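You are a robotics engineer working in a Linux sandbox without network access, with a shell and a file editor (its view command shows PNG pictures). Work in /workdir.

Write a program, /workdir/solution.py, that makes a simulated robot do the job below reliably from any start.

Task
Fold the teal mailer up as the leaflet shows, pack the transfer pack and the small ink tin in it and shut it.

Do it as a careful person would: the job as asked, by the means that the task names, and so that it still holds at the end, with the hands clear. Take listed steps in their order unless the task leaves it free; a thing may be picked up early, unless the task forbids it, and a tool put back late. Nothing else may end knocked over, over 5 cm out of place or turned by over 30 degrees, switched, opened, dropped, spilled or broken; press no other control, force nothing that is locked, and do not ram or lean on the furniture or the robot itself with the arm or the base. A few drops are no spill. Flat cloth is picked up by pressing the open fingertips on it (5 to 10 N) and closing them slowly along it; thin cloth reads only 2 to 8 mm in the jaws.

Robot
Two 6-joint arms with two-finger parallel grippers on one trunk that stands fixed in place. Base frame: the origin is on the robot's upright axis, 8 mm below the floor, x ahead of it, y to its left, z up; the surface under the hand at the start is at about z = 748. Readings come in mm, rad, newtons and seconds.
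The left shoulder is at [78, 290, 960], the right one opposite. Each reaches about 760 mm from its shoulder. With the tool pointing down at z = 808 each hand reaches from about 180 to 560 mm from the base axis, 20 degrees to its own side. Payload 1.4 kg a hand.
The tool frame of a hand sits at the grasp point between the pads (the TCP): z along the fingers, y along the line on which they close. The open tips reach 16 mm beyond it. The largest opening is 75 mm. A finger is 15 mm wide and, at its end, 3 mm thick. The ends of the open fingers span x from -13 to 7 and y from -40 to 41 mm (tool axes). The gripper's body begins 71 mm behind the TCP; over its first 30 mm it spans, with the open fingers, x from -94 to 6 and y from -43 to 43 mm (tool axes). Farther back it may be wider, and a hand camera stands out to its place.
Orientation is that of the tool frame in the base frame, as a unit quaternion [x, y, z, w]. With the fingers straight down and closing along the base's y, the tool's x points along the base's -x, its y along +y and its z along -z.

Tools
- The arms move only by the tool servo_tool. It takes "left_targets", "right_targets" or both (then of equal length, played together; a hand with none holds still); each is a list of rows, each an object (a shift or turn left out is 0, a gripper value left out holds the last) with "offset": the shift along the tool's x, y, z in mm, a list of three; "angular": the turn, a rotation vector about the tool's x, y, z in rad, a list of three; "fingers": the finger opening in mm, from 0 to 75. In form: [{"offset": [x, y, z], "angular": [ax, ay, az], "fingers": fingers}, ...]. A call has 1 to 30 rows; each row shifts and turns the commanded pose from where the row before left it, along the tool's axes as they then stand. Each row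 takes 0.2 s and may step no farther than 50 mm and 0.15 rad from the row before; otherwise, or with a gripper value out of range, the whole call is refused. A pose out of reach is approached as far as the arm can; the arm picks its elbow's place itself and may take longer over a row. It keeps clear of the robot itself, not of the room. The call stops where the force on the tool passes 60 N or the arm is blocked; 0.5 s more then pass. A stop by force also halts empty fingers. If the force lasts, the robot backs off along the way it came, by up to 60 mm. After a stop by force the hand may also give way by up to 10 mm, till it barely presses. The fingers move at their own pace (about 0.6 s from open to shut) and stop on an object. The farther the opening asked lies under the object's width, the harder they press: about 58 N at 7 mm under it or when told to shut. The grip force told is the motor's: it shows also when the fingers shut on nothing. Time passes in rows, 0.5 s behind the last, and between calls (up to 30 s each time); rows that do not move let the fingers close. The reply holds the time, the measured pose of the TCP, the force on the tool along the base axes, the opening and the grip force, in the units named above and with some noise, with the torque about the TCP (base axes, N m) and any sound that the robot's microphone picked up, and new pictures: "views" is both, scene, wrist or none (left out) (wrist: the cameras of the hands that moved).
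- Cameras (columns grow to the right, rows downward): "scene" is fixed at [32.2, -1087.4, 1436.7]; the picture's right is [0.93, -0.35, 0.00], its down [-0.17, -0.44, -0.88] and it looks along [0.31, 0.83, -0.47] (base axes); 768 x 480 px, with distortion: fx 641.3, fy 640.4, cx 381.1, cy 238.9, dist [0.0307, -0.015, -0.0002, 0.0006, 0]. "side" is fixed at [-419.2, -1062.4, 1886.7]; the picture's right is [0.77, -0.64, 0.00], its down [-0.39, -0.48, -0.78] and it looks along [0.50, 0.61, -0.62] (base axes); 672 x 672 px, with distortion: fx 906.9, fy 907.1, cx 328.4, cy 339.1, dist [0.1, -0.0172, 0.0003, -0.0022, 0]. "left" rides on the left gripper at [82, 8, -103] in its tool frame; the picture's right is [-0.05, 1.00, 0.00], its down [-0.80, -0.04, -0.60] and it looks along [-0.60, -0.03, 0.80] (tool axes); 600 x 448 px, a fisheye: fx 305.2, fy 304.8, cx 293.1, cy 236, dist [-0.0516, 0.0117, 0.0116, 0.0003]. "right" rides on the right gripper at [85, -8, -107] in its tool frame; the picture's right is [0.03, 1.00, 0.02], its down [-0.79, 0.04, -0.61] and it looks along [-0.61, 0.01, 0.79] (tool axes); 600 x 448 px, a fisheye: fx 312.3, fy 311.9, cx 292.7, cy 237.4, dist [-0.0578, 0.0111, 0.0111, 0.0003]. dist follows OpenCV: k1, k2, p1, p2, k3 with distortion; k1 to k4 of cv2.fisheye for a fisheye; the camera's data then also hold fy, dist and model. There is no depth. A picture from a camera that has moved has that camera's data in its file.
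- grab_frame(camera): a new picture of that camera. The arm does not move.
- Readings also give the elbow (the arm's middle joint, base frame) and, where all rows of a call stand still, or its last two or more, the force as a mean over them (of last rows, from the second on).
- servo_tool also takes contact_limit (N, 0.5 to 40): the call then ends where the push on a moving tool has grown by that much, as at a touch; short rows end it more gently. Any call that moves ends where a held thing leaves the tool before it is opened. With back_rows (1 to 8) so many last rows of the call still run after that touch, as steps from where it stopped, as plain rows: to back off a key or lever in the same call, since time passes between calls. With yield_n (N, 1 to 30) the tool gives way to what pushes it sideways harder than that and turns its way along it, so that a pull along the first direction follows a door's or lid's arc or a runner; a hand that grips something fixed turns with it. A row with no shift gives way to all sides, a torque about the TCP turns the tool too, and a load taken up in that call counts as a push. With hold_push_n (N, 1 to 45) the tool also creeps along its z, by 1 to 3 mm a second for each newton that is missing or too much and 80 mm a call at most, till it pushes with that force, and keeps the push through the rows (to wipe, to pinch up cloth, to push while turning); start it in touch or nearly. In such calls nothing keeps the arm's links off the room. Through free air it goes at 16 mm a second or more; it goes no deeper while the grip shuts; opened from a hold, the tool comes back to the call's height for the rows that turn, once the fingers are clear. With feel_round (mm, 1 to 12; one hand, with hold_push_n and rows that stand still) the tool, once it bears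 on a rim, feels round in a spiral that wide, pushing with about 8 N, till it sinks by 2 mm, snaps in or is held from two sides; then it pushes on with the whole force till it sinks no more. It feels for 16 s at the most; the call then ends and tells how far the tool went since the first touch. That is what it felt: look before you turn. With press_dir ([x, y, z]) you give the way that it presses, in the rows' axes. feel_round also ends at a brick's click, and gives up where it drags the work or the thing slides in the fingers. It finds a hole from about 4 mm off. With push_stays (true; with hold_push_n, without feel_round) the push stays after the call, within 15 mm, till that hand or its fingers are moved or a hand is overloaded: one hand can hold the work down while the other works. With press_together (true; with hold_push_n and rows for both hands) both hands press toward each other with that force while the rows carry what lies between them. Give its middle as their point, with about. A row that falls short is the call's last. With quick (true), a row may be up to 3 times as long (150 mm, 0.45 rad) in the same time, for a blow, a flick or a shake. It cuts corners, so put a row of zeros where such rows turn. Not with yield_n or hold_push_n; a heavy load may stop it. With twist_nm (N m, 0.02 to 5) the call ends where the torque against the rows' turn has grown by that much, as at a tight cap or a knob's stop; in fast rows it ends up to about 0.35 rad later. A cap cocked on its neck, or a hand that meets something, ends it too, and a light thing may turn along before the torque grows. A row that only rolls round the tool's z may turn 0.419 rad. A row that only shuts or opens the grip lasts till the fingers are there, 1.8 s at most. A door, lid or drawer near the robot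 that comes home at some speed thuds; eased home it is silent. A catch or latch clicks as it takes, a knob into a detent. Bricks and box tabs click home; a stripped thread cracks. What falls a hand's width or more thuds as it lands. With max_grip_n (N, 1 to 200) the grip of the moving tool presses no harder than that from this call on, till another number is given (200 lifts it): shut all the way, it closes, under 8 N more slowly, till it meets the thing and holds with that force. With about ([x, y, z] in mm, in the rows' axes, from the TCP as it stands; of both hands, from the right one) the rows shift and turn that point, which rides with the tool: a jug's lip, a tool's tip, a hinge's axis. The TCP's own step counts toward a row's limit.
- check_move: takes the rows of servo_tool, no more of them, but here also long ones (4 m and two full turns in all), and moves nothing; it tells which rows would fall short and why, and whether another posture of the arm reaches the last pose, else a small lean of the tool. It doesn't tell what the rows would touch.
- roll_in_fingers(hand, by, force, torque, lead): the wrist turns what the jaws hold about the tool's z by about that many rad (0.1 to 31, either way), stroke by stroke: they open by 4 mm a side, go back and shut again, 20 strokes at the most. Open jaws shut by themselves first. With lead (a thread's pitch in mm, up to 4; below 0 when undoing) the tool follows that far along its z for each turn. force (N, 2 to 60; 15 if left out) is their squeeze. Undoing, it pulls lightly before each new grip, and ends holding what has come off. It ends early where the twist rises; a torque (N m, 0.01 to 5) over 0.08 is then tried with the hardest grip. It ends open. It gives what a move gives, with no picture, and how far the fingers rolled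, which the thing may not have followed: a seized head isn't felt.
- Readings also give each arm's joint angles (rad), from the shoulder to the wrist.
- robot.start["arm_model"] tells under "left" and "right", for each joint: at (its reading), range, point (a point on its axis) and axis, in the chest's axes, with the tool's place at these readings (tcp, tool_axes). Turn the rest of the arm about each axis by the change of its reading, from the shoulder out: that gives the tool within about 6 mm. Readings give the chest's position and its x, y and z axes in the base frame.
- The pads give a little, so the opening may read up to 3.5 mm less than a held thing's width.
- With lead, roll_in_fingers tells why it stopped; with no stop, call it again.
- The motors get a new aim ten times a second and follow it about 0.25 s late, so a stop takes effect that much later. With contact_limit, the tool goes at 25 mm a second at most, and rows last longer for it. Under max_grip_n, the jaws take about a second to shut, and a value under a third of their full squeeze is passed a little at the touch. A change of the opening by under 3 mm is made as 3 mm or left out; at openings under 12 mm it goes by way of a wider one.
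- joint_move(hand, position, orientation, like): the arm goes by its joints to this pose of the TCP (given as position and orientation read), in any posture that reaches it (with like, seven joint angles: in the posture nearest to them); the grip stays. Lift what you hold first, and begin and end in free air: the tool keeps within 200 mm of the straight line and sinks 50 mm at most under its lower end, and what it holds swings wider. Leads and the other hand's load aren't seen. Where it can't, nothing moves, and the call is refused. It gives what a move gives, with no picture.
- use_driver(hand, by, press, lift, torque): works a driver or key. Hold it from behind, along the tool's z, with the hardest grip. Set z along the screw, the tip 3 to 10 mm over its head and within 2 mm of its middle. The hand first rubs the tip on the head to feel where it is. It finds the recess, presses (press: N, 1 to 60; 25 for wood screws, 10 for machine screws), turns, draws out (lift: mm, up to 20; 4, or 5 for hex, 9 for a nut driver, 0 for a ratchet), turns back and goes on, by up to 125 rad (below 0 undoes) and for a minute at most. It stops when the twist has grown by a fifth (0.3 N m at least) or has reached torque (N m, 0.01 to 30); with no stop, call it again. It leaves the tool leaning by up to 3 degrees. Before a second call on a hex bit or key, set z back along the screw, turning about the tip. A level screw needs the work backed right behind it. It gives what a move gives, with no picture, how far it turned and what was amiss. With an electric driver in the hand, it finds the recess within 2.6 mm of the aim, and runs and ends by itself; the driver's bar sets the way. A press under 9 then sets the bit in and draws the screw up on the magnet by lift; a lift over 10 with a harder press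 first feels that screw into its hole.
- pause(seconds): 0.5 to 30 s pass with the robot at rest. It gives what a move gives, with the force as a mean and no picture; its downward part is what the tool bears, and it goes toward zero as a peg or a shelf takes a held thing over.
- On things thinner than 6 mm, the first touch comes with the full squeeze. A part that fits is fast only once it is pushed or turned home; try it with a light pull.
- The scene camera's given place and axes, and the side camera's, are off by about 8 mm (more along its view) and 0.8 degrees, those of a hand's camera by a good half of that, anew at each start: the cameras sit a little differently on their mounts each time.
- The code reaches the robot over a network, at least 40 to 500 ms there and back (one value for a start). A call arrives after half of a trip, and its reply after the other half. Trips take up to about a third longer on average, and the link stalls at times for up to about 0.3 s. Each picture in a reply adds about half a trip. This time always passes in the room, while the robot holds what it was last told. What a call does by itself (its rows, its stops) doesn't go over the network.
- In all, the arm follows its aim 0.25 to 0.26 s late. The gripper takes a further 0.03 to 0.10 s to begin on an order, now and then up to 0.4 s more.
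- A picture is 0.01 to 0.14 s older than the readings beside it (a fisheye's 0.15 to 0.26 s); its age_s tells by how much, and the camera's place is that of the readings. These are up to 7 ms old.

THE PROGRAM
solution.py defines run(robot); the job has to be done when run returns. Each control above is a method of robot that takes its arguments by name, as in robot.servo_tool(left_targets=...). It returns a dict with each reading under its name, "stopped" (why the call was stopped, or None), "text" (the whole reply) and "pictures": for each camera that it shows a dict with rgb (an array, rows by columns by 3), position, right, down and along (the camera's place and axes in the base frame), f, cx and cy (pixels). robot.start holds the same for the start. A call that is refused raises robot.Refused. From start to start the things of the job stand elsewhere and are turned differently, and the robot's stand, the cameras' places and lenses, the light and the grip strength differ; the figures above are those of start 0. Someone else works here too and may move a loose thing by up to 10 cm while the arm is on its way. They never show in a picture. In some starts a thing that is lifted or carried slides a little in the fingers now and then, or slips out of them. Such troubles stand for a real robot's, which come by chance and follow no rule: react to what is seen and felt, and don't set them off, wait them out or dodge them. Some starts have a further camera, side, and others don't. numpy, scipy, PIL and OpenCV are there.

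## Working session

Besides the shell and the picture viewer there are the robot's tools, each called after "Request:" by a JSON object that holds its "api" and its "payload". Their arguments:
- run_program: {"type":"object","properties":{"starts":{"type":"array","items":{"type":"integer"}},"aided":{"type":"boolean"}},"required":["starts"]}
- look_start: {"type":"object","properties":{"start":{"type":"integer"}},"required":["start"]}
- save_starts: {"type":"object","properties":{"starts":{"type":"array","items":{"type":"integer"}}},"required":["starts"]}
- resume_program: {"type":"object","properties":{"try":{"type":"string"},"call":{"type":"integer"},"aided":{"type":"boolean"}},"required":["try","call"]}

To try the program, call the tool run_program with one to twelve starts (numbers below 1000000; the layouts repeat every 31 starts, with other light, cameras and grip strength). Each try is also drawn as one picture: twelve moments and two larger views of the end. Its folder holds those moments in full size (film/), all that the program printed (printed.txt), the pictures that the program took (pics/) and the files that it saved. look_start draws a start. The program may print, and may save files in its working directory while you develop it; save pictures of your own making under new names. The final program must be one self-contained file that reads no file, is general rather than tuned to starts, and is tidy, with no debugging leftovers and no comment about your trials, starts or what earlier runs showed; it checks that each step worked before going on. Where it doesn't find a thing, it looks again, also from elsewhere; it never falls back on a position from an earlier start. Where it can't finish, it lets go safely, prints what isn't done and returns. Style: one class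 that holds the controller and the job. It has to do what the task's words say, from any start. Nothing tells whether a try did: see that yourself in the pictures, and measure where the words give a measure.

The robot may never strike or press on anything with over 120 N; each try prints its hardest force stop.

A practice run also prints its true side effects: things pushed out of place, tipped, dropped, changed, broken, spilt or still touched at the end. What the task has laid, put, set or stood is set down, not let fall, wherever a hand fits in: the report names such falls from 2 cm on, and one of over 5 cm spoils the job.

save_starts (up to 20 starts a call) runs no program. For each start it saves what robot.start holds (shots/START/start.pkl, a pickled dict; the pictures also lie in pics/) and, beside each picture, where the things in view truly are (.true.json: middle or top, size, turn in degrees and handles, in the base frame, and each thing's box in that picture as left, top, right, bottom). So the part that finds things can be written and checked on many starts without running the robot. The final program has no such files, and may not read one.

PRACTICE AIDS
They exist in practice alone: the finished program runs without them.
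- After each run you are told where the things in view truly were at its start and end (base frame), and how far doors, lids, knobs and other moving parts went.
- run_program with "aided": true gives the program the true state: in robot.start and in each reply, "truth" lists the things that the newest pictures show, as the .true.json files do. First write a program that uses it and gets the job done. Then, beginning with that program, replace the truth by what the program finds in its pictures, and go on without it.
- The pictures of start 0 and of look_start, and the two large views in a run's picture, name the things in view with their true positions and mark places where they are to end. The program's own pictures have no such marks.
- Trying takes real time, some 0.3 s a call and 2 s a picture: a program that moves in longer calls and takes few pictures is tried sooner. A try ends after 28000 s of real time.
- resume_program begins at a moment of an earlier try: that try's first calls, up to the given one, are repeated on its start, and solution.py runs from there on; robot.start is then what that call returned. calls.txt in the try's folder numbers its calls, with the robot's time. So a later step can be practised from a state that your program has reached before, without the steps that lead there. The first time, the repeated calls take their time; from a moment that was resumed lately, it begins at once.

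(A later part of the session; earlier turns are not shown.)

```bash
cd /workdir && cat src/p4_seeing.py; sed -n 1,177p src/p1_geometry.py
```

```text
    # ---------------------------------------------------------- seeing

    def camera(self, hand, q, errors):
        return true_tip(self.chain[hand], errors, q) @ self.mount[hand] @ twist(errors[16:])

    def view(self, name):
        """A new picture of a resting hand's camera, with the arms masked out. In free air, the arm's droop is learnt too."""
        picture = self.robot.grab_frame(camera=name)["pictures"][name]
        if not self.goal[name].push.any():
            self.droop[name] += 0.2 * np.clip(self.aimed[name] - self.joints(name), -0.015, 0.015)
        hulls, balls = [], []
        for hand in HANDS:
            q, errors = self.joints(hand), self.errors[hand]
            hulls += [apply(self.tip(hand), finger_hull(side, self.width(hand))) for side in (-1, 1)]
            arm = arm_balls(self.chain[hand], q + joint_error(self.chain[hand], errors, q))
            arm[:, :3] = apply(twist(errors[10:16]), arm[:, :3])
            balls += list(arm[:-3] if hand == name else arm)
        view = make_view(picture, self.camera(name, self.joints(name), self.errors[name]), hulls, balls)
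        return {**view, "hand": name, "joints": self.joints(name)}

    def settle(self):
        self.reply = self.robot.pause(seconds=0.5)

    def sight(self, hand, anew=False):
        """Measures a hand's camera against the flat blank, and learns the arm's errors from it."""
        view = self.view(hand)
        self.views.append(view)
        known = sum(s[0] == hand for s in self.sightings)
        seen = sight_blank(view, self.floor, known < 4 or anew) if known else None
        if seen is None:
            guess, score = search_blank(view, self.floor[2, 3] if self.placements else TABLE_Z)
            seen = sight_blank(view, guess, True) if score > 0.35 else None
        if seen is None:
            return False
        found = view["pose"] @ inv(seen[0])
        if not self.placements or anew or (known and apart(found, self.floor) > (12 if known >= 4 else 40)):
            self.placements.append([*found[:2, 3], yaw_of(found)])
        self.sightings.append((hand, len(self.placements) - 1, self.joints(hand), *seen))
        self.adjust()
        return True

    def adjust(self):
        """Fits both arms' errors, the table's height and the blank's places to all sightings."""
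        count = len(self.placements)
        mean = np.r_[ERROR_MEAN, ERROR_MEAN, TABLE_Z, np.ravel(self.placements)]
        spread = np.r_[ERROR_SPREAD, ERROR_SPREAD, TABLE_Z_SPREAD, [300, 300, 90] * count]
        x = np.r_[self.errors["left"], self.errors["right"], mean[44:]]

        def miss(own, hand, q, camera, weight):
            e = inv(flat_pose(own[23], own[24], own[22], own[25]) @ camera) @ self.camera(hand, q, own[:22])
            return weight @ np.r_[rotvec(e), e[:3, 3]]

        for _ in range(2):
            r, j = np.zeros((len(self.sightings), 6)), np.zeros((len(self.sightings), 6, len(x)))
            for n, (hand, place, *seen) in enumerate(self.sightings):
                own = np.r_[22 * HANDS.index(hand) + np.arange(22), 44, 45 + 3 * place + np.arange(3)]
                r[n] = miss(x[own], hand, *seen)
                j[n][:, own] = np.array([miss(x[own] + d, hand, *seen) - r[n] for d in np.diag(spread[own] * 1e-4)]).T / 1e-4
            trust = np.ones(len(r))
            for _ in range(4):
                information = np.einsum("n,nia,nib->ab", trust, j, j) + np.eye(len(x))
                step = -np.linalg.solve(information, np.einsum("n,nia,ni->a", trust, j, r) + (x - mean) / spread)
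                trust = 1 / (1 + ((r + j @ step) ** 2).sum(1) / 30)
            x = x + step * spread
        self.errors = {"left": x[:22], "right": x[22:44]}
        for hand in HANDS:
            self.goal[hand] = self.goal[hand]._replace(pose=true_tip(self.chain[hand], self.errors[hand], self.aimed[hand]))
        self.placements = x[45:].reshape(-1, 3).tolist()
        self.floor = flat_pose(x[-3], x[-2], x[44], x[-1])

    def look_out(self, left, right, roll=0):
        self.move({hand: [self.lookout(hand, turn, roll)] for hand, turn in zip(HANDS, (left, right))})
        self.settle()

    def survey(self):
        """Looks over the table: finds the blank, the pack and the tin, the table's edge and what else stands there."""
        for hand in HANDS:
            self.jump(hand, self.lookout(hand, 45))
        for count, lookout in enumerate(LOOKOUTS):
            if count < 4 or min(sum(s[0] == hand for s in self.sightings) for hand in HANDS) < 2:
                with suppress(*self.failures):
                    self.look_out(*lookout)
                for hand in HANDS:
                    self.sight(hand)
        if not self.sightings:
            raise RuntimeError("the flat mailer wasn't found")
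        views = [{**view, "pose": self.camera(view["hand"], view["joints"], self.errors[view["hand"]])} for view in self.views]
        self.spot(views)
        self.ground, self.room = chart_table(views, self.floor, self.things.values())
        self.target = self.work_place()

    def find_blank(self):
        """Measures the blank again after it may have moved."""
        for turns in ((40, 40), (10, 10), (65, 0), (0, 65)):
            self.look_out(*turns)
            first = self.sight("left", True)
            if self.sight("right", not first) or first:
                return self.spot(self.views[-2:])
        raise RuntimeError("the flat mailer was lost from sight")

    def search(self, name):
        for lookout in LOOKOUTS:
            self.look_out(*lookout)
            self.spot([self.view(hand) for hand in HANDS])
            if name in self.things:
                return
        raise RuntimeError(f"the {name} wasn't found")

    def overview(self, hand):
        return self.stance(hand, (150, -20, 175), aim(-65, 12, -60))

    def look(self, *hands, at=()):
        """Measures the mailer from above with one hand's camera, or with both after letting go of it."""
        if not hands:
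            self.let_go()
        self.move({hand: [self.overview(hand)] for hand in hands or HANDS}, 45, slack=60)
        self.measure(hands or HANDS, at)

    def measure(self, hands, parts):
        """Finds the mailer's place and folds from where the hands are, searching for the named parts."""
        self.settle()
        self.views = [self.view(hand) for hand in hands]
        fit = track(self.views, self.floor, self.angles, parts, self.locked)
        if fit["share"] < 0.6 or fit["count"] < 30:
            raise RuntimeError("the mailer isn't where it was")
        self.floor, self.angles = fit["floor"], fit["angles"]

    def calibrate(self):
        """Shows each hand's camera the flat blank from postures like those of the work."""
        postures = [((150, -40, 120), (-90, 40, 0)), ((130, 90, 140), (-70, 55, -30)), ((70, 40, 200), (-60, 30, -70)),
                    ((60, 20, 150), (-10, 45, -90)), ((70, -10, 110), (25, 10, -60)), ((40, 0, 130), (-10, 25, 0)),
                    ((-10, -40, 130), (-130, 20, 0)), ((80, -70, 110), (-90, 0, 0))]
        for hand in HANDS:
            self.park(OTHER[hand])
            for point, tool in postures:
                self.go(hand, self.stance(hand, point, aim(*tool)), slack=40)
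                self.settle()
                self.sight(hand)
"""Folds the teal mailer up, packs the transfer pack and the ink tin, and shuts it.

Lengths are in mm, forces in N. The mailer's frame has its origin in the middle
of the floor panel: x along the width, y toward the lid, z up.
"""
import re
from collections import namedtuple
from contextlib import suppress

import cv2
import numpy as np
from scipy.optimize import least_squares
from scipy.spatial.transform import Rotation

DEG = np.pi / 180
HANDS = ("left", "right")
UP = np.array([0.0, 0.0, 1.0])


# ------------------------------------------------------------------ poses

def rot(v):
    """Rotation matrix of a rotation vector."""
    v = np.asarray(v, float)
    a = np.sqrt(v @ v)
    if a < 1e-12:
        return np.eye(3)
    x, y, z = v / a
    k = np.array([[0, -z, y], [z, 0, -x], [-y, x, 0]])
    return np.eye(3) + np.sin(a) * k + (1 - np.cos(a)) * k @ k


def rotvec(r):
    v = np.array([r[2, 1] - r[1, 2], r[0, 2] - r[2, 0], r[1, 0] - r[0, 1]]) / 2
    s, c = np.sqrt(v @ v), (r[0, 0] + r[1, 1] + r[2, 2] - 1) / 2
    if s < 1e-3 and c < 0:
        return Rotation.from_matrix(r[:3, :3]).as_rotvec()
    return v * (np.arctan2(s, c) / s if s > 1e-12 else 1)


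def pose(r=None, p=(0, 0, 0)):
    t = np.eye(4)
    if r is not None:
        t[:3, :3] = r
    t[:3, 3] = p
    return t


def shift(x=0, y=0, z=0):
    return pose(None, (x, y, z))


def twist(x):
    return pose(rot(x[:3]), x[3:6])


def flat_pose(x, y, z, yaw):
    return pose(rot([0, 0, yaw * DEG]), (x, y, z))


def yaw_of(t):
    return np.arctan2(t[1, 0], t[0, 0]) / DEG


def inv(t):
    return pose(t[:3, :3].T, -t[:3, :3].T @ t[:3, 3])


def apply(t, p):
    return np.asarray(p, float) @ t[:3, :3].T + t[:3, 3]


def unit(v):
    v = np.asarray(v, float)
    return v / np.maximum(np.linalg.norm(v, axis=-1, keepdims=True), 1e-12)


def wrap(degrees):
    return (degrees + 180) % 360 - 180


def heading(degrees):
    return np.array([np.cos(degrees * DEG), np.sin(degrees * DEG), 0.0])


def apart(a, b):
    """How far two places of the mailer differ, at about its side walls."""
    return np.linalg.norm((a - b)[:2, 3]) + 100 * DEG * abs(wrap(yaw_of(a) - yaw_of(b)))


def blend(a, b, s):
    turn = rot(s * rotvec(a[:3, :3].T @ b[:3, :3]))
    return pose(a[:3, :3] @ turn, a[:3, 3] + s * (b[:3, 3] - a[:3, 3]))


def aim(camera_side, lean=0, lean_to=0):
    """Tool axes: fingers down, the camera toward one heading, the wrist leant toward another."""
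    x = heading(camera_side)
    return rot(lean * DEG * heading(lean_to + 90)) @ np.array([x, np.cross(-UP, x), -UP]).T


# ------------------------------------------------------------------ the arms

JOINTS = [0, 1, 3, 4, 5, 6]
TIP = shift(z=16)                                   # from the TCP to the fingers' ends
STIFFNESS = np.array([80, 80, 80, 17, 17, 14]) * 1e3  # N mm per rad
FRICTION_LAG = np.array([0.003, 0.012, 0.006, 0.004, 0.006, 0.006])
RANGE_MARGIN = np.c_[[0.04, 0.04, 0.5, 0.04, 0.04, 0.04], [-0.04] * 6]    # the elbow is never quite stretched
LINK_MASS = np.array([1.4, 1.0, 0.47, 0.4, 0.6])
# An arm's errors: joint offsets (6), sag per N m (4), its mount (6), its camera's mount (6).
ERROR_MEAN = np.r_[np.zeros(6), np.array([0.08, 0.1, 0.65, 0.8]) * DEG, np.zeros(12)]
ERROR_SPREAD = np.r_[[2 * DEG] * 6, np.array([0.07, 0.1, 0.2, 0.4]) * DEG,
                     np.array([0.4, 0.5, 0.01]) * DEG, [10.0, 8.0, 6.0], [0.3 * DEG] * 3, [2.5, 2.5, 5.0]]


def arm_chain(start, hand):
    m, chest = start["arm_model"][hand], np.array(start["chest position"])
    u, _, vt = np.linalg.svd(np.array(m["tool_axes"]).T)
    return {"at": np.array(m["at"])[JOINTS], "range": np.array(m["range"])[JOINTS] + RANGE_MARGIN,
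            "point": np.array(m["point"])[JOINTS] + chest, "axis": unit(np.array(m["axis"])[JOINTS]),
            "tip": pose(u @ vt, np.array(m["tcp"]) + chest) @ TIP}


def forward(chain, q):
    """Pose of the fingertips, with a point on and the direction of each joint's axis."""
    r, p, points, axes = np.eye(3), np.zeros(3), [], []
    for axis, point, angle in zip(chain["axis"], chain["point"], q - chain["at"]):
        points.append(r @ point + p)
        axes.append(r @ axis)
        turn = rot(axis * angle)
        p, r = p + r @ (point - turn @ point), r @ turn
    return pose(r, p) @ chain["tip"], np.array(points), np.array(axes)


def inverse(chain, goal, q, steps=25):
    """Joint angles near q for a fingertip pose, and by how much they miss it."""
    q = np.array(q, float)
    for _ in range(steps):
        t, points, axes = forward(chain, q)
        e = np.r_[goal[:3, 3] - t[:3, 3], 200 * rotvec(goal[:3, :3] @ t[:3, :3].T)]
        if e @ e < 2e-3:
            break
        j = np.r_[np.cross(axes, t[:3, 3] - points).T, 200 * axes.T]
        d = np.linalg.solve(j.T @ j + 10 * np.eye(6), j.T @ e)
        q = np.clip(q + d * min(1, 0.5 / max(np.abs(d).max(), 1e-9)), *chain["range"].T)
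    return q, np.sqrt(e @ e)


def joint_error(chain, errors, q):
    """How far the links stand from the motors' readings: offsets, and sag under their weight."""
    t, p, a = forward(chain, q)
    centres = np.array([(p[1] + p[2]) / 2, (p[2] + p[3]) / 2, (p[3] + p[4]) / 2, p[5], apply(t, [-44, 0, -116])])
    torque = [9.81e-3 * (LINK_MASS[j - 1:] @ (centres[j - 1:] - p[j])) @ [a[j][1], -a[j][0], 0] for j in range(1, 5)]
    return errors[:6] + np.r_[0, errors[6:10] * torque, 0]


def true_tip(chain, errors, q):
    return twist(errors[10:16]) @ forward(chain, q + joint_error(chain, errors, q))[0]


def finger_hull(side, opening):
    """Corners of one finger in the fingertips' frame."""
    corners = [(7, 0, 0), (-7, 0, 0), (7, 4, 0), (-7, 4, 0), (10, 0, -82), (-60, 0, -82), (-50, 0, -58),
               (10, 22, -62), (10, 22, -82), (-60, 22, -82)]
    return np.array([(x, side * (y + opening / 2), z) for x, y, z in corners], float)


def arm_balls(chain, q):
    """Balls (x, y, z, radius) that cover an arm from the elbow to the root of the fingers."""
    t, p, a = forward(chain, q)
    body = [(x, y, -96, 24) for x in (-10, -44, -78) for y in (-28, 28)]
    body += [(-44, 0, -130, 33), (-44, 0, -165, 33), (-44, 0, -195, 35), (15, 0, -130, 12), (50, 0, -130, 12)]
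    body = np.array(body + [(93, 0, -130, 24)], float)
    links = [(*(p[3] + s * (p[2] - p[3])), 40) for s in np.linspace(0, 1, 7)] + [(*p[4], 42)]
    return np.r_[links, np.c_[apply(t, body[:, :3]), body[:, 3]]]
```

```bash
cd /workdir && ls runs | tail -8; cat runs/109*/log.txt | cut -c1-150; ls runs/109*; 
```

```text
103_start15
104_start15
105_start15
106_start15
107_start15
108_start15
109_start15
110_start15
1 run Ro89.9 Rt70.3 Ri109.8 [101  13   4] f[-3 -4 37] w9 g5
2 run Ro89.8 Rt73.8 Ri106.4 [101  12   3] f[-2 -3 38] w9 g6
   KEY heard click, click
3 run Ro89.7 Rt81.8 Ri98.5 [101  13   3] f[-3 -6 37] w9 g4
4 run Ro89.6 Rt83.5 Ri96.9 [101  13   3] f[-3 -6 38] w9 g4
end Ro89.6 Rt83.2 Ri96.1 [ 99 -33  87] f[-2  3 -2] w30 g0
run 420 F=88 lid=-41 Rw=95 | box[-3  1] yaw-1  ERR Ro-19 Rt-18 0.80
5 run Ro89.6 Rt83.2 Ri96.1 [101 -10  62] f[-1  0 22] w44 g0
  strain [  0 108  64 -36 -51  -7]
6 run Ro89.6 Rt83.2 Ri96.1 [103 -13  57] f[-1  0 30] w44 g0
  strain [  0 154  90 -52 -70  -8]
7 run Ro89.6 Rt83.4 Ri96.1 [103 -14  55] f[-2  1 34] w44 g0
  strain [  0 192 110 -65 -85  -9]
8 run Ro89.6 Rt84.4 Ri96.0 [103 -14  54] f[-2  2 40] w44 g0
  strain [  0 220 126 -74 -97  -9]
9 run Ro89.6 Rt86.5 Ri93.9 [103 -14  53] f[ 0  0 46] w44 g0
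  strain [   0  248  141  -84 -108  -10]
c420.pkl
calls.txt
film
film.png
log.txt
pics
printed.txt
solution.py
v420_right.pkl
```

```bash
cd /workdir && cat runs/109*/solution.py; cat runs/108*/log.txt | cut -c1-150;  cat runs/108*/solution.py
```

```text
import sys; sys.path.insert(0,'/workdir/dev')
from lab import *
@guarded
def run(robot):
    s=Lab(robot,'095_start15/c396'); self=s; hand='right'
    fine(s,('right outer','right top','right inner'))
    def at(x, z, lean, opening, inward=0, down=0):
        deep = np.interp(z, (17, 44), (1, 0)) * (x < 120)
        tool = rot([0, lean * DEG, 0]) @ aim(-90, 38 + 8 * deep, -90)
        return self.stance(hand, (x, 28 * deep - 6, z), tool, opening, -1, (-inward, 0, -down))
    tall = 20
    self.go(hand, raised(at(270, 22, 40, 50), 78), at(270, 22 + tall, 40, 50))
    self.braced(hand, [at(215, 28 + tall, 40, 50), at(170, 42 + tall, 40, 56, 1.5), at(130, 44 + tall, 40, 62, 3, 1), at(106, 48, 40, 62, 5, 3)])
    self.braced(hand, [at(106, 45, 20, 60, 4, 3.5), at(106, 43, 5, 53, 3, 3.5), at(107, 36, 0, 44, 3, 3), at(108, 28, -2, 35, 2, 2), at(108, 17, -4, 30, 1, 1.5)], 6)
    self.braced(hand, [at(108, 15, -4, 30, 1, 1), at(105, 15, -4, 12)] + [at(101, 15, -4, 0)] * 4, 8)
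    import core; core.MOST_STRAIN=0.3
    self.go(hand, at(100, 14, 0, 0, 0, 3),*[at(100, 14, 0, 0, 0, 19)]*3,bearing=100)
    for f,g in ((0,1),)*4:
        s.reply=s.robot.servo_tool(right_targets=[{'fingers':f},{},{},{}],max_grip_n=g)
    s.auto=('scene',)
    for d in (36,42,48,54):
        with suppress(RuntimeError): self.go(hand, *[at(100, 14, 0, 0, 0, d)]*3,bearing=100,max_grip_n=1)
        if s.reply['stopped']: break
    s.auto=None
    self.go(hand, at(100, 14, 0, 0),bearing=100)
    self.withdraw(hand); s.peek('end',show=False)
    s.look(hand,at=['right wall'])
    top = self.stance(hand, (100, -8, WALL + 3), aim(0), 44, push=-UP)
    self.go(hand, raised(top, 35), raised(top, 8),pushing(top, 0))
    s.auto=('scene',)
    for d in (22,32,40,46,52):
        self.go(hand,pushing(top,d),pushing(top,d))
        qc=inverse(s.chain[hand],s.command[hand],s.aimed[hand])[0]
        s.log('  strain',(1000*(qc-s.aimed[hand])).round().astype(int))
1 run Ro90.0 Rt68.5 Ri111.5 [98 19 12] f[-4 -1 21] w9 g6
  strain [ -6  86  57  88 -20   1] err [ 8  3  1  7  6 37] [-0.73, 1.72, -0.65]
2 run Ro89.9 Rt69.8 Ri110.2 [100  16   7] f[-2 -4 28] w9 g5
  strain [ -6 107  70 110 -23   1] err [ 8 11  9  2  6 35] [-0.56, 2.12, -0.67]
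3 run Ro89.9 Rt70.5 Ri109.5 [100  14   5] f[-2 -4 30] w9 g6
  strain [ -6 129  83 132 -26   0] err [ 9 17 10  2  5 33] [-0.56, 2.06, -0.54]
4 run Ro89.9 Rt71.4 Ri108.7 [101  13   4] f[-5 -1 35] w9 g5
  strain [ -6 150  96 153 -29  -1] err [ 8 16 14  0  3 34] [-0.95, 3.48, -0.9]
5 run Ro89.7 Rt77.3 Ri103.0 [101  13   3] f[-2 -6 39] w9 g5
  strain [ -6 171 109 175 -31  -2] err [ 10  20  17 -10   7  34] [-0.72, 1.77, -0.86]
[[278.0, -346.0, 174.0], [267.0, -329.0, 215.0], [193.0, -215.0, 441.0], [121.0, -103.0, 227.0], [79.0, -37.0, 197.0], [94.0, -37.0, 146.0]] [[0.0, 0.
end Ro89.7 Rt78.6 Ri100.6 [ 99 -33  88] f[-1  2 -1] w30 g0
import sys; sys.path.insert(0,'/workdir/dev')
from lab import *
@guarded
def run(robot):
    s=Lab(robot,'095_start15/c396'); self=s; hand='right'
    fine(s,('right outer','right top','right inner'))
    def at(x, z, lean, opening, inward=0, down=0):
        deep = np.interp(z, (17, 44), (1, 0)) * (x < 120)
        tool = rot([0, lean * DEG, 0]) @ aim(-90, 38 + 8 * deep, -90)
        return self.stance(hand, (x, 28 * deep - 6, z), tool, opening, -1, (-inward, 0, -down))
    tall = 20
    self.go(hand, raised(at(270, 22, 40, 50), 78), at(270, 22 + tall, 40, 50))
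    self.braced(hand, [at(215, 28 + tall, 40, 50), at(170, 42 + tall, 40, 56, 1.5), at(130, 44 + tall, 40, 62, 3, 1), at(106, 48, 40, 62, 5, 3)])
    self.braced(hand, [at(106, 45, 20, 60, 4, 3.5), at(106, 43, 5, 53, 3, 3.5), at(107, 36, 0, 44, 3, 3), at(108, 28, -2, 35, 2, 2), at(108, 17, -4, 30, 1, 1.5)], 6)
    self.braced(hand, [at(108, 15, -4, 30, 1, 1), at(105, 15, -4, 12)] + [at(101, 15, -4, 0)] * 4, 8)
    import core; core.MOST_STRAIN=0.3
    self.go(hand, at(100, 14, 0, 0, 0, 3),*[at(100, 14, 0, 0, 0, 19)]*3,bearing=100)
    for f,g in ((0,1),)*4:
        s.reply=s.robot.servo_tool(right_targets=[{'fingers':f},{},{},{}],max_grip_n=g)
    s.auto=('scene','right'); s.show=(1,4)
    for d in (19,24,29,34,39):
        self.go(hand, *[at(100, 14, 0, 0, 0, d)]*3,bearing=100,max_grip_n=1)
        qc=inverse(s.chain[hand],s.command[hand],s.aimed[hand])[0]
        s.log('  strain',(1000*(qc-s.aimed[hand])).round().astype(int),'err',(1000*(s.joints(hand)-s.aimed[hand])).round().astype(int),s.reply['right_ft_torque'])
        if s.clicks>=2: break
    t,p,a=forward(s.chain[hand],s.aimed[hand]); s.log(apply(inv(s.floor),p).round().tolist(),(a@s.floor[:3,:3]).round(2).tolist(),s.aimed[hand].round(2).tolist())
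    s.auto=None
    self.go(hand, at(100, 14, 0, 0),bearing=100)
    self.withdraw(hand); s.peek('end',show=False)
```

```bash
cd /workdir && cat src/p21_tracking.py; cat dev/t7.py; python3 dev/t7.py 109_start15 420 "right wall"
```

```text
# ------------------------------------------------------------------ following the mailer as it is folded

def fold_choices():
    """For each part of the mailer: its creases, and the sets of angles at which it may be found."""
    rolled = np.array([(0, 0, 0), (26, 0, 0), (44, 14, 0), (48, 36, 14), (50, 50, 52), (70, 60, 80), (90, 72, 90), (90, 88, 92)])
    rolling = np.concatenate([np.linspace(a, b, 6, endpoint=False) for a, b in zip(rolled, rolled[1:])]
                             + [rolled[-1:], np.mgrid[20:53:4, 0:41:10, 1:2].reshape(3, -1).T, np.mgrid[46:55:4, 28:45:8, 60:73:6].reshape(3, -1).T])
    backs = np.r_[np.mgrid[0:1, 0:91:6, -60:31:6].reshape(3, -1).T, np.mgrid[6:13:6, 24:55:6, -48:1:6].reshape(3, -1).T]
    choices = {"back": (["floor", "back", "lid"], backs), "front": (["front"], np.c_[0:120:3]),
               "lid": (["lid", "tuck"], np.mgrid[-58:91:4, -30:121:10].reshape(2, -1).T)}
    for side in HANDS:
        choices[f"{side} wall"] = ([f"{side} {part}" for part in ("outer", "top", "inner")], rolling)
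        for flap, least in (("front ear", -66), ("back ear", 0), ("wing", 0)):
            choices[f"{side} {flap}"] = ([f"{side} {flap}"], np.c_[least:115:3])
    return choices


FOLD_CHOICES = fold_choices()
PANEL_RIMS = [np.c_[np.linspace(o, np.roll(o, -1, 0), 4, endpoint=False, axis=1).reshape(-1, 2), np.zeros(4 * len(o))]
              for _, _, _, o in PANELS.values()]


def cover(views, floor, angles):
    """How well the model's silhouette covers the teal in the pictures, and nothing else."""
    rims = [apply(t, rim) for t, rim in zip(panel_poses(floor, angles).values(), PANEL_RIMS)]
    total = 0.0
    for view in views:
        evidence = view["evidence"][::2, ::2]
        mask = np.zeros(evidence.shape, np.uint8)
        for corners in np.split((project(view, np.concatenate(rims)) * 8).astype(np.int32), np.cumsum([len(r) for r in rims[:-1]])):
            cv2.fillPoly(mask, [corners], 1, shift=4)
        total += evidence[mask > 0].sum() / 12
    return total


def search_floor(views, floor, angles):
    """The rough place of a mailer that has been pushed."""
    def climb(place):
        best = cover(views, place, angles)
        for step in (40, 40, 40, 20, 20, 20, 10, 10, 10, 5, 5):
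            for x, y, yaw in step * np.r_[np.eye(3), -np.eye(3)] * (1, 1, 0.4):
                other = place @ flat_pose(x, y, 0, yaw)
                score = cover(views, other, angles)
                if score > best:
                    best, place = score, other
        return best, place

    return max((climb(floor @ flat_pose(0, 0, 0, yaw)) for yaw in (0, -40, 40)), key=lambda found: found[0])[1]


def search_fold(views, floor, angles, part, doubt):
    """The angles of one part that suit the pictures best; those expected, unless the pictures outweigh the doubt."""
    creases, choices = FOLD_CHOICES[part]
    numbers = np.flatnonzero(np.isin(EDGE_PANEL, [list(PANELS).index(name) for name in creases]))

    def edges(bent):
        total = 0.0
        for view in views:
            _, _, uv, normal, kind = outline_in(view, panel_poses(floor, bent), numbers)
            total += (np.isfinite(find_edges(view, uv, normal, kind, 2)) - np.where(kind == SHADE_STEP, 0.3, 0.45)).sum()
        return total

    expected = [angles[name] for name in creases]
    options = [{**angles, **dict(zip(creases, choice))} for choice in [expected, *choices]]
    surprise = doubt * np.r_[0, 2 + 0.03 * np.abs(choices - expected).max(1)]
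    scores = np.array([cover(views, floor, bent) for bent in options]) - surprise
    likely = [k for k in np.argsort(-scores)[:50] if scores[k] > scores.max() - 18]
    return options[max(likely, key=lambda k: scores[k] + edges(options[k]))]


def track(views, floor, angles, parts, locked):
    """Finds the mailer's place and folds in pictures, from where it should be.

    The named parts may be at any angle; the locked creases don't move.
    """
    def fitted(place, bent, reaches=(8, 5, 3, 2, 2)):
        loose = {name: 2.5 for name, angle in bent.items() if abs(angle) > 4 and name not in locked}
        return fit_mailer(views, place, bent, (6, 6, 1e-3, 3), loose, reaches=reaches)

    def searched(place, bent):
        fit = fitted(place, bent, (12, 7, 4, 2))
        place = fit["floor"] if fit["share"] > 0.45 else place
        for part in free:
            if part in parts:
                bent = search_fold(views, place, bent, part, 1)
        fit = fitted(place, bent)
        amiss = [part for part in free if part not in parts and len(views) > 1
                 and any(fit["hits"][name] < 0.5 * fit["due"][name] - 2 for name in FOLD_CHOICES[part][0])]
        for part in amiss:
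            bent = search_fold(views, place, bent, part, 4)
        return fitted(place, bent) if amiss else fit

    free = [part for part, (creases, _) in FOLD_CHOICES.items() if locked.isdisjoint(creases)]
    best = searched(floor, angles)
    for _ in range(2):
        if best["share"] < 0.75:
            floor = search_floor(views, floor, angles)
            other = searched(floor, angles)
            best, angles = max(best, other, key=lambda fit: fit["count"] * fit["share"]), other["angles"]
    return best
import sys; sys.path.insert(0,'/workdir/dev')
from lab import *
# usage: run 'call,call' part...
V=[v for v in load_views(sys.argv[1]) if v['file'].split()[1][:3] in sys.argv[2].split(',')]
fit=track(V,V[0]['floor'],V[0]['angles'],sys.argv[3:],set())
print(fit['count'],round(fit['share'],2),{SH[k]:(round(V[0]['angles'][k]),round(fit['angles'][k]),int(fit['hits'][k]),int(fit['due'][k])) for k in NAMES},(inv(V[0]['floor'])@fit['floor'])[:2,3])
montage([draw_fit(v,fit['floor'],fit['angles'],c) for v,c in zip(V,fit['cameras'])],len(V))
137 0.8 {'B': (93, 93, 0, 1), 'F': (88, 88, 41, 42), 'lid': (-41, -42, 1, 3), 'tuck': (0, 0, 0, 1), 'Lbe': (92, 92, 3, 6), 'Lfe': (87, 87, 1, 2), 'Lo': (0, 0, 12, 12), 'Lt': (0, 0, 0, 0), 'Li': (0, 0, 7, 7), 'Lw': (91, 89, 23, 23), 'Rbe': (89, 89, 0, 7), 'Rfe': (86, 86, 11, 18), 'Ro': (43, 71, 0, 0), 'Rt': (2, 66, 17, 24), 'Ri': (2, 85, 4, 8), 'Rw': (95, 95, 0, 0)} [2.2 2. ]
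```

```bash
cd /workdir && sed -n 184,270p src/p1_geometry.py; sed -n 1,175p src/p20_vision.py
```

```text
# ------------------------------------------------------------------ the mailer

HALF_CARD = 1.5
WALL = 63.0


def die_line():
    """The blank's panels: name -> (parent, point on the crease, crease direction, outline)."""
    def both(half):
        return half + [(-x, y) for x, y in half[::-1]]

    panels = {
        "floor": (None, (0, 61.4), (-1, 0), both([(103.2, -61.4), (103.2, 61.4)])),
        "front": ("floor", (0, -61.4), (-1, 0), both([(99.8, -124.4), (99.8, -61.4)])),
        "back": ("floor", (0, 61.4), (1, 0), both([(99.8, 61.4), (99.8, 124.5)])),
        "lid": ("back", (0, 124.5), (1, 0), both([(92, 124.5), (92, 244.2)])),
        "tuck": ("lid", (0, 244.2), (1, 0), both([(88.5, 244.2), (88.5, 284), (84, 296), (72, 301)])),
    }
    ear = [(99.8, 64.5), (153, 64.5), (157, 68), (157, 106.5), (131, 120), (99.8, 122.5)]
    beside = {
        "outer": ("floor", 103.2, [(103.2, -61.4), (166.2, -61.4), (166.2, 61.4), (103.2, 61.4)]),
        "top": ("outer", 166.2, [(166.2, -58), (172.9, -58), (172.9, 58), (166.2, 58)]),
        "inner": ("top", 172.9, [(172.9, -58), (234, -55), (234, 55), (172.9, 58)]),
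        "front ear": ("front", 99.8, [(x, -y) for x, y in ear[::-1]]),
        "back ear": ("back", 99.8, ear),
        "wing": ("lid", 92, [(92, 128), (105, 132), (118, 141.5), (132, 157), (146.5, 178), (146.5, 220), (92, 238)]),
    }
    for side, s in (("left", -1), ("right", 1)):
        for name, (parent, crease, outline) in beside.items():
            parent = f"{side} {parent}" if parent in beside else parent
            panels[f"{side} {name}"] = (parent, (s * crease, 0), (0, -s), [(s * x, y) for x, y in outline[::s]])
    return {name: (parent, np.array([*point, 0.0]), np.array([*axis, 0.0]), np.array(outline, float))
            for name, (parent, point, axis, outline) in panels.items()}


PANELS = die_line()
FLAT = dict.fromkeys(PANELS, 0.0)


def panel_poses(floor, angles):
    """For each panel, the pose that takes it from the flat blank to where it stands. The floor can tip backward."""
    poses = {}
    for name, (parent, point, axis, _) in PANELS.items():
        r = rot(axis * angles[name] * DEG)
        poses[name] = poses.get(parent, floor) @ pose(r, point - r @ point)
    return poses


def placed(panel, point, angles):
    """Where a point of the flat blank gets to, in the mailer's frame, with some creases bent."""
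    return apply(panel_poses(np.eye(4), {**FLAT, **angles})[panel], point)


def edge_samples(step=5.0):
    """Points along all panels' edges, in the flat blank: panel number, point, outward direction."""
    rows = []
    for k, (_, _, _, outline) in enumerate(PANELS.values()):
        for a, b in zip(outline, np.roll(outline, -1, 0)):
            length, t = np.linalg.norm(b - a), unit(b - a)
            if length > 10:
                rows += [(k, *(a + t * s), 0, t[1], -t[0], 0) for s in np.linspace(3, length - 3, int(length / step))]
    rows = np.array(rows)
    notch = (np.abs(rows[:, 1]) < 13) & (rows[:, 2] < -120)
    tab = (np.abs(rows[:, 1]) > 233) & (np.abs(np.abs(rows[:, 2]) - 31.5) < 12)
    rows = rows[~notch & ~tab]
    return rows[:, 0].astype(int), rows[:, 1:4], rows[:, 4:7]


EDGE_PANEL, EDGE_POINT, EDGE_OUT = edge_samples()


def card_depth(poses, eye, points):
    """Where the rays from the eye through the points first meet card, as a share of the way."""
    depth = np.full(len(points), np.inf)
    for name, t in poses.items():
        outline = PANELS[name][3]
        o, d = apply(inv(t), eye), (points - eye) @ t[:3, :3]
        s = (np.sign(o[2]) * HALF_CARD - o[2]) / np.where(np.abs(d[:, 2]) < 1e-6, 1e-6, d[:, 2])
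        hit = o[:2] + s[:, None] * d[:, :2]
        along = np.roll(outline, -1, 0) - outline
        out = np.c_[along[:, 1], -along[:, 0]]
        inside = (hit @ out.T <= (outline * out).sum(1)).all(1) & (s > 0)
        depth = np.where(inside, np.minimum(depth, s), depth)
    return depth


# ------------------------------------------------------------------ pictures

AGAINST_ROOM, CUT_EDGE, SHADE_STEP = range(3)         # how a panel's edge shows
GRID_CORNER, CELL = np.array([0.0, -850.0]), 6.0      # the grid in which the table is charted


def camera_pose(picture):
    u, _, vt = np.linalg.svd(np.array([picture["right"], picture["down"], picture["along"]], float).T)
    return pose(u @ vt, picture["position"])


def project(view, points, camera=None):
    c = apply(inv(view["pose"] if camera is None else camera), points)
    d = view["dist"]
    if view["model"] == "fisheye":
        r = np.maximum(np.hypot(c[..., 0], c[..., 1]), 1e-9)
        angle = np.arctan2(r, c[..., 2])
        a2 = np.minimum(angle, 1.4) ** 2
        scale = angle * (1 + a2 * (d[0] + a2 * (d[1] + a2 * (d[2] + a2 * d[3])))) / r
        x, y = c[..., 0] * scale, c[..., 1] * scale
    else:
        z = np.maximum(c[..., 2], 1.0)
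        a, b = c[..., 0] / z, c[..., 1] / z
        r2 = np.minimum(a * a + b * b, 1.5)
        k = 1 + r2 * (d[0] + r2 * (d[1] + r2 * d[4]))
        x = a * k + 2 * d[2] * a * b + d[3] * (r2 + 2 * a * a)
        y = b * k + d[2] * (r2 + 2 * b * b) + 2 * d[3] * a * b
    return np.clip(np.stack([view["f"] * x + view["cx"], view["fy"] * y + view["cy"]], -1), -1e4, 1e4)


def sample(image, uv):
    """Values of an image at an array of pixel positions; zero outside it."""
    grid = uv.astype(np.float32).reshape(len(uv), -1, 2)
    return cv2.remap(image, grid[..., 0], grid[..., 1], cv2.INTER_LINEAR).reshape(uv.shape[:-1] + image.shape[2:])


def make_view(picture, camera, hulls=(), balls=()):
    """A picture ready for measuring: its colours, its tealness, and where the robot doesn't hide it."""
    view = {k: picture[k] for k in ("f", "fy", "cx", "cy", "dist", "model")}
    rgb = cv2.GaussianBlur(picture["rgb"].astype(np.float32), (0, 0), 0.7)
    chroma = rgb[..., 1] + rgb[..., 2] - 2 * rgb[..., 0]
    view.update(pose=camera, rgb=rgb, chroma=chroma, teal=chroma / (rgb.sum(-1) + 20))
    clear = np.zeros(rgb.shape[:2], np.uint8)
    clear[3:-3, 3:-3] = 1
    if view["model"] == "fisheye":
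        rows, columns = np.indices(clear.shape)
        clear[np.hypot(columns - view["cx"], rows - view["cy"]) > 1.02 * view["f"]] = 0
    for hull in hulls:
        dense = np.concatenate([(s * hull[:, None] + (1 - s) * hull[None]).reshape(-1, 3) for s in (0.25, 0.5)])
        cv2.fillConvexPoly(clear, cv2.convexHull(project(view, dense).astype(np.int32)), 0)
    for *centre, radius in balls:
        ahead = apply(inv(camera), centre)
        if ahead[2] > 0:
            u, v = project(view, centre)
            cv2.circle(clear, (int(u), int(v)), int(view["f"] * np.arcsin(min(1, radius / np.linalg.norm(ahead)))), 0, -1)
    view["clear"] = cv2.erode(clear, np.ones((11, 11), np.uint8)).astype(np.float32)
    view["evidence"] = view["clear"] * np.where(view["teal"] > 0.24, 1, np.where(rgb.sum(-1) > 230, -1, -0.4)).astype(np.float32)
    return view


def outline_in(view, poses, numbers=np.arange(len(EDGE_PANEL))):
    """The edge samples that should show: numbers, points in the blank, pixels, normals, and how each shows."""
    eye = view["pose"][:3, 3]
    t = np.array(list(poses.values()))[EDGE_PANEL[numbers]]
    back = eye - np.einsum("nij,nj->ni", t[:, :3, :3], EDGE_POINT[numbers]) - t[:, :3, 3]
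    distance, facing = np.linalg.norm(back, axis=1), (unit(back) * t[:, :3, 2]).sum(1)
    local = EDGE_POINT[numbers] + np.sign(facing)[:, None] * HALF_CARD * UP
    points = np.einsum("nij,nj->ni", t[:, :3, :3], local) + t[:, :3, 3]
    out = np.einsum("nij,nj->ni", t[:, :3, :3], EDGE_OUT[numbers])
    along = np.cross(t[:, :3, 2], out)
    aside = unit(np.cross(along, points - eye))
    aside *= (np.sign((aside * out).sum(1)) * distance / view["f"])[:, None]
    probes = np.r_[points - 2.5 * aside, points + 0.7 * aside, points + 3 * aside + 2 * unit(aside)]
    within, *beyond = (card_depth(poses, eye, probes).reshape(3, -1) - 1) * distance
    kind = np.where(np.min(beyond, 0) == np.inf, AGAINST_ROOM, np.where((unit(back) * out).sum(1) > 0.25, CUT_EDGE, SHADE_STEP))
    shown = (np.abs(facing) > 0.12) & (np.min(beyond, 0) > 12) & (np.abs(within) < np.where(kind == AGAINST_ROOM, np.inf, 14))
    uv = project(view, points)
    tangent = project(view, points + along) - uv
    normal = unit(np.c_[tangent[:, 1], -tangent[:, 0]])
    normal *= np.sign(((project(view, points + aside) - uv) * normal).sum(1))[:, None]
    shown &= sample(view["clear"], uv) > 0.99
    return numbers[shown], local[shown], uv[shown], normal[shown], kind[shown]


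def find_edges(view, uv, normal, kind, reach):
    """Along each normal, the offset in pixels to where a panel's teal ends; NaN where it doesn't."""
    if not len(uv):
        return np.zeros(0)
    s, kind = np.arange(-reach - 3, reach + 3.01, 0.5), kind[:, None]
    grid = uv[:, None] + s[None, :, None] * normal[:, None]
    teal, chroma, clear = (sample(view[k], grid) for k in ("teal", "chroma", "clear"))
    drop = chroma[:, 5:-7] - chroma[:, 7:-5]
    drop = np.where(kind == SHADE_STEP, np.abs(drop), drop)
    ends = np.where(kind == AGAINST_ROOM, teal[:, 12:] < 0.45 * teal[:, :-12],
                    (drop > 3 + 0.08 * chroma[:, 6:-6]) & (np.abs(s[6:-6]) <= 5))
    score = drop * ends * (teal[:, :-12] > 0.2) * (clear[:, 12:] > 0.99) * (1 - 0.5 * np.abs(s[6:-6]) / reach)
    rows, k = np.arange(len(uv)), np.clip(score.argmax(1), 1, drop.shape[1] - 2)
    a, b, c = drop[rows, k - 1], drop[rows, k], drop[rows, k + 1]
    offset = s[k + 6] + 0.25 * np.clip((a - c) / np.minimum(a - 2 * b + c, -1e-3), -2, 2)
    return np.where(score[rows, k] > 3, offset, np.nan)


def fit_mailer(views, floor, angles, spread, loose=None, slack=(0.35, 1.6), reaches=(12, 8, 5, 3, 2)):
    """Pulls the model's outline onto the pictures' edges.

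    spread: how far the floor may be off (x, y, z, yaw); loose: the same for creases, by name;
    slack: the same for each camera (degrees, mm).
    """
    loose = loose or {}
    own = 4 + len(loose)
    sigma = np.r_[spread, list(loose.values()), np.tile([slack[0] * DEG] * 3 + [slack[1]] * 3 + [0.3], len(views))]

    def state(z):
        x = z * sigma
        bent = {**angles, **{name: angles[name] + a for name, a in zip(loose, x[4:own])}}
        rest = x[own:].reshape(-1, 7)
        return floor @ flat_pose(*x[:4]), bent, [v["pose"] @ twist(r) for v, r in zip(views, rest)], rest[:, 6]

    def misses(z, found):
        where, bent, cameras, bleed = state(z)
        poses = np.array(list(panel_poses(where, bent).values()))
        parts = []
        for view, camera, b, (numbers, local, target, normal) in zip(views, cameras, bleed, found):
            t = poses[EDGE_PANEL[numbers]]
            points = np.einsum("nij,nj->ni", t[:, :3, :3], local) + t[:, :3, 3]
            parts.append(((project(view, points, camera) - target) * normal).sum(1) + b)
        return np.concatenate(parts)

    z, eye = np.zeros(len(sigma)), np.eye(len(sigma))
    for reach in reaches:
        where, bent, cameras, _ = state(z)
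        poses, found, expected = panel_poses(where, bent), [], []
        for view, camera in zip(views, cameras):
            numbers, local, uv, normal, kind = outline_in({**view, "pose": camera}, poses)
            offset = find_edges(view, uv, normal, kind, reach)
            ok = np.isfinite(offset)
            found.append((numbers[ok], local[ok], uv[ok] + offset[ok, None] * normal[ok], normal[ok]))
            expected.append(numbers[ok | (kind != SHADE_STEP)])
        scale = max(0.7, reach / 4)
        for _ in range(3):
            r = misses(z, found)
            j = np.array([(misses(z + 1e-3 * e, found) - r) / 1e-3 for e in eye]).T
            step = np.zeros(len(z))
            for _ in range(4):
                w = 1 / (scale ** 2 + (r + j @ step) ** 2) / 2
                information = j.T @ (j * w[:, None]) + eye
                step = -np.linalg.solve(information, j.T @ (w * r) + z)
            z = z + step
    where, bent, cameras, _ = state(z)
    matched = np.concatenate([f[0] for f in found])[np.abs(misses(z, found)) < 1.6]
    hits, due = (np.bincount(EDGE_PANEL[n], minlength=len(PANELS)) for n in (matched, np.concatenate(expected)))
    covariance = np.linalg.inv(information) * np.outer(sigma, sigma)
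    return {"floor": where, "angles": bent, "cameras": cameras, "covariance": covariance,
            "hits": dict(zip(PANELS, hits)), "due": dict(zip(PANELS, due)),
            "count": hits.sum(), "share": hits.sum() / max(due.sum(), 1)}


def table_grid(z, cell):
    """Points of the table's plane in front of the robot, rows along x and columns along y."""
    x, y = np.meshgrid(np.arange(0, 1100, cell), np.arange(0, 1600, cell), indexing="ij")
    return np.stack([x + GRID_CORNER[0], y + GRID_CORNER[1], np.full(x.shape, z)], -1)


def search_blank(view, z):
    """The flat blank's best rough place in a picture, and how much of it is seen there (0 to 1)."""
    grid, half = table_grid(z, CELL), 54
    evidence = np.pad(sample(view["evidence"], project(view, grid)), half)
    best = (0.0, None)
    for yaw in range(0, 360, 4):
        shape = np.zeros((2 * half + 1,) * 2, np.float32)
        for _, _, _, outline in PANELS.values():
            corners = outline @ rot([0, 0, yaw * DEG])[:2, :2].T / CELL + half
            cv2.fillConvexPoly(shape, np.round(corners[:, ::-1] * 16).astype(np.int32), 1.0, shift=4)
```

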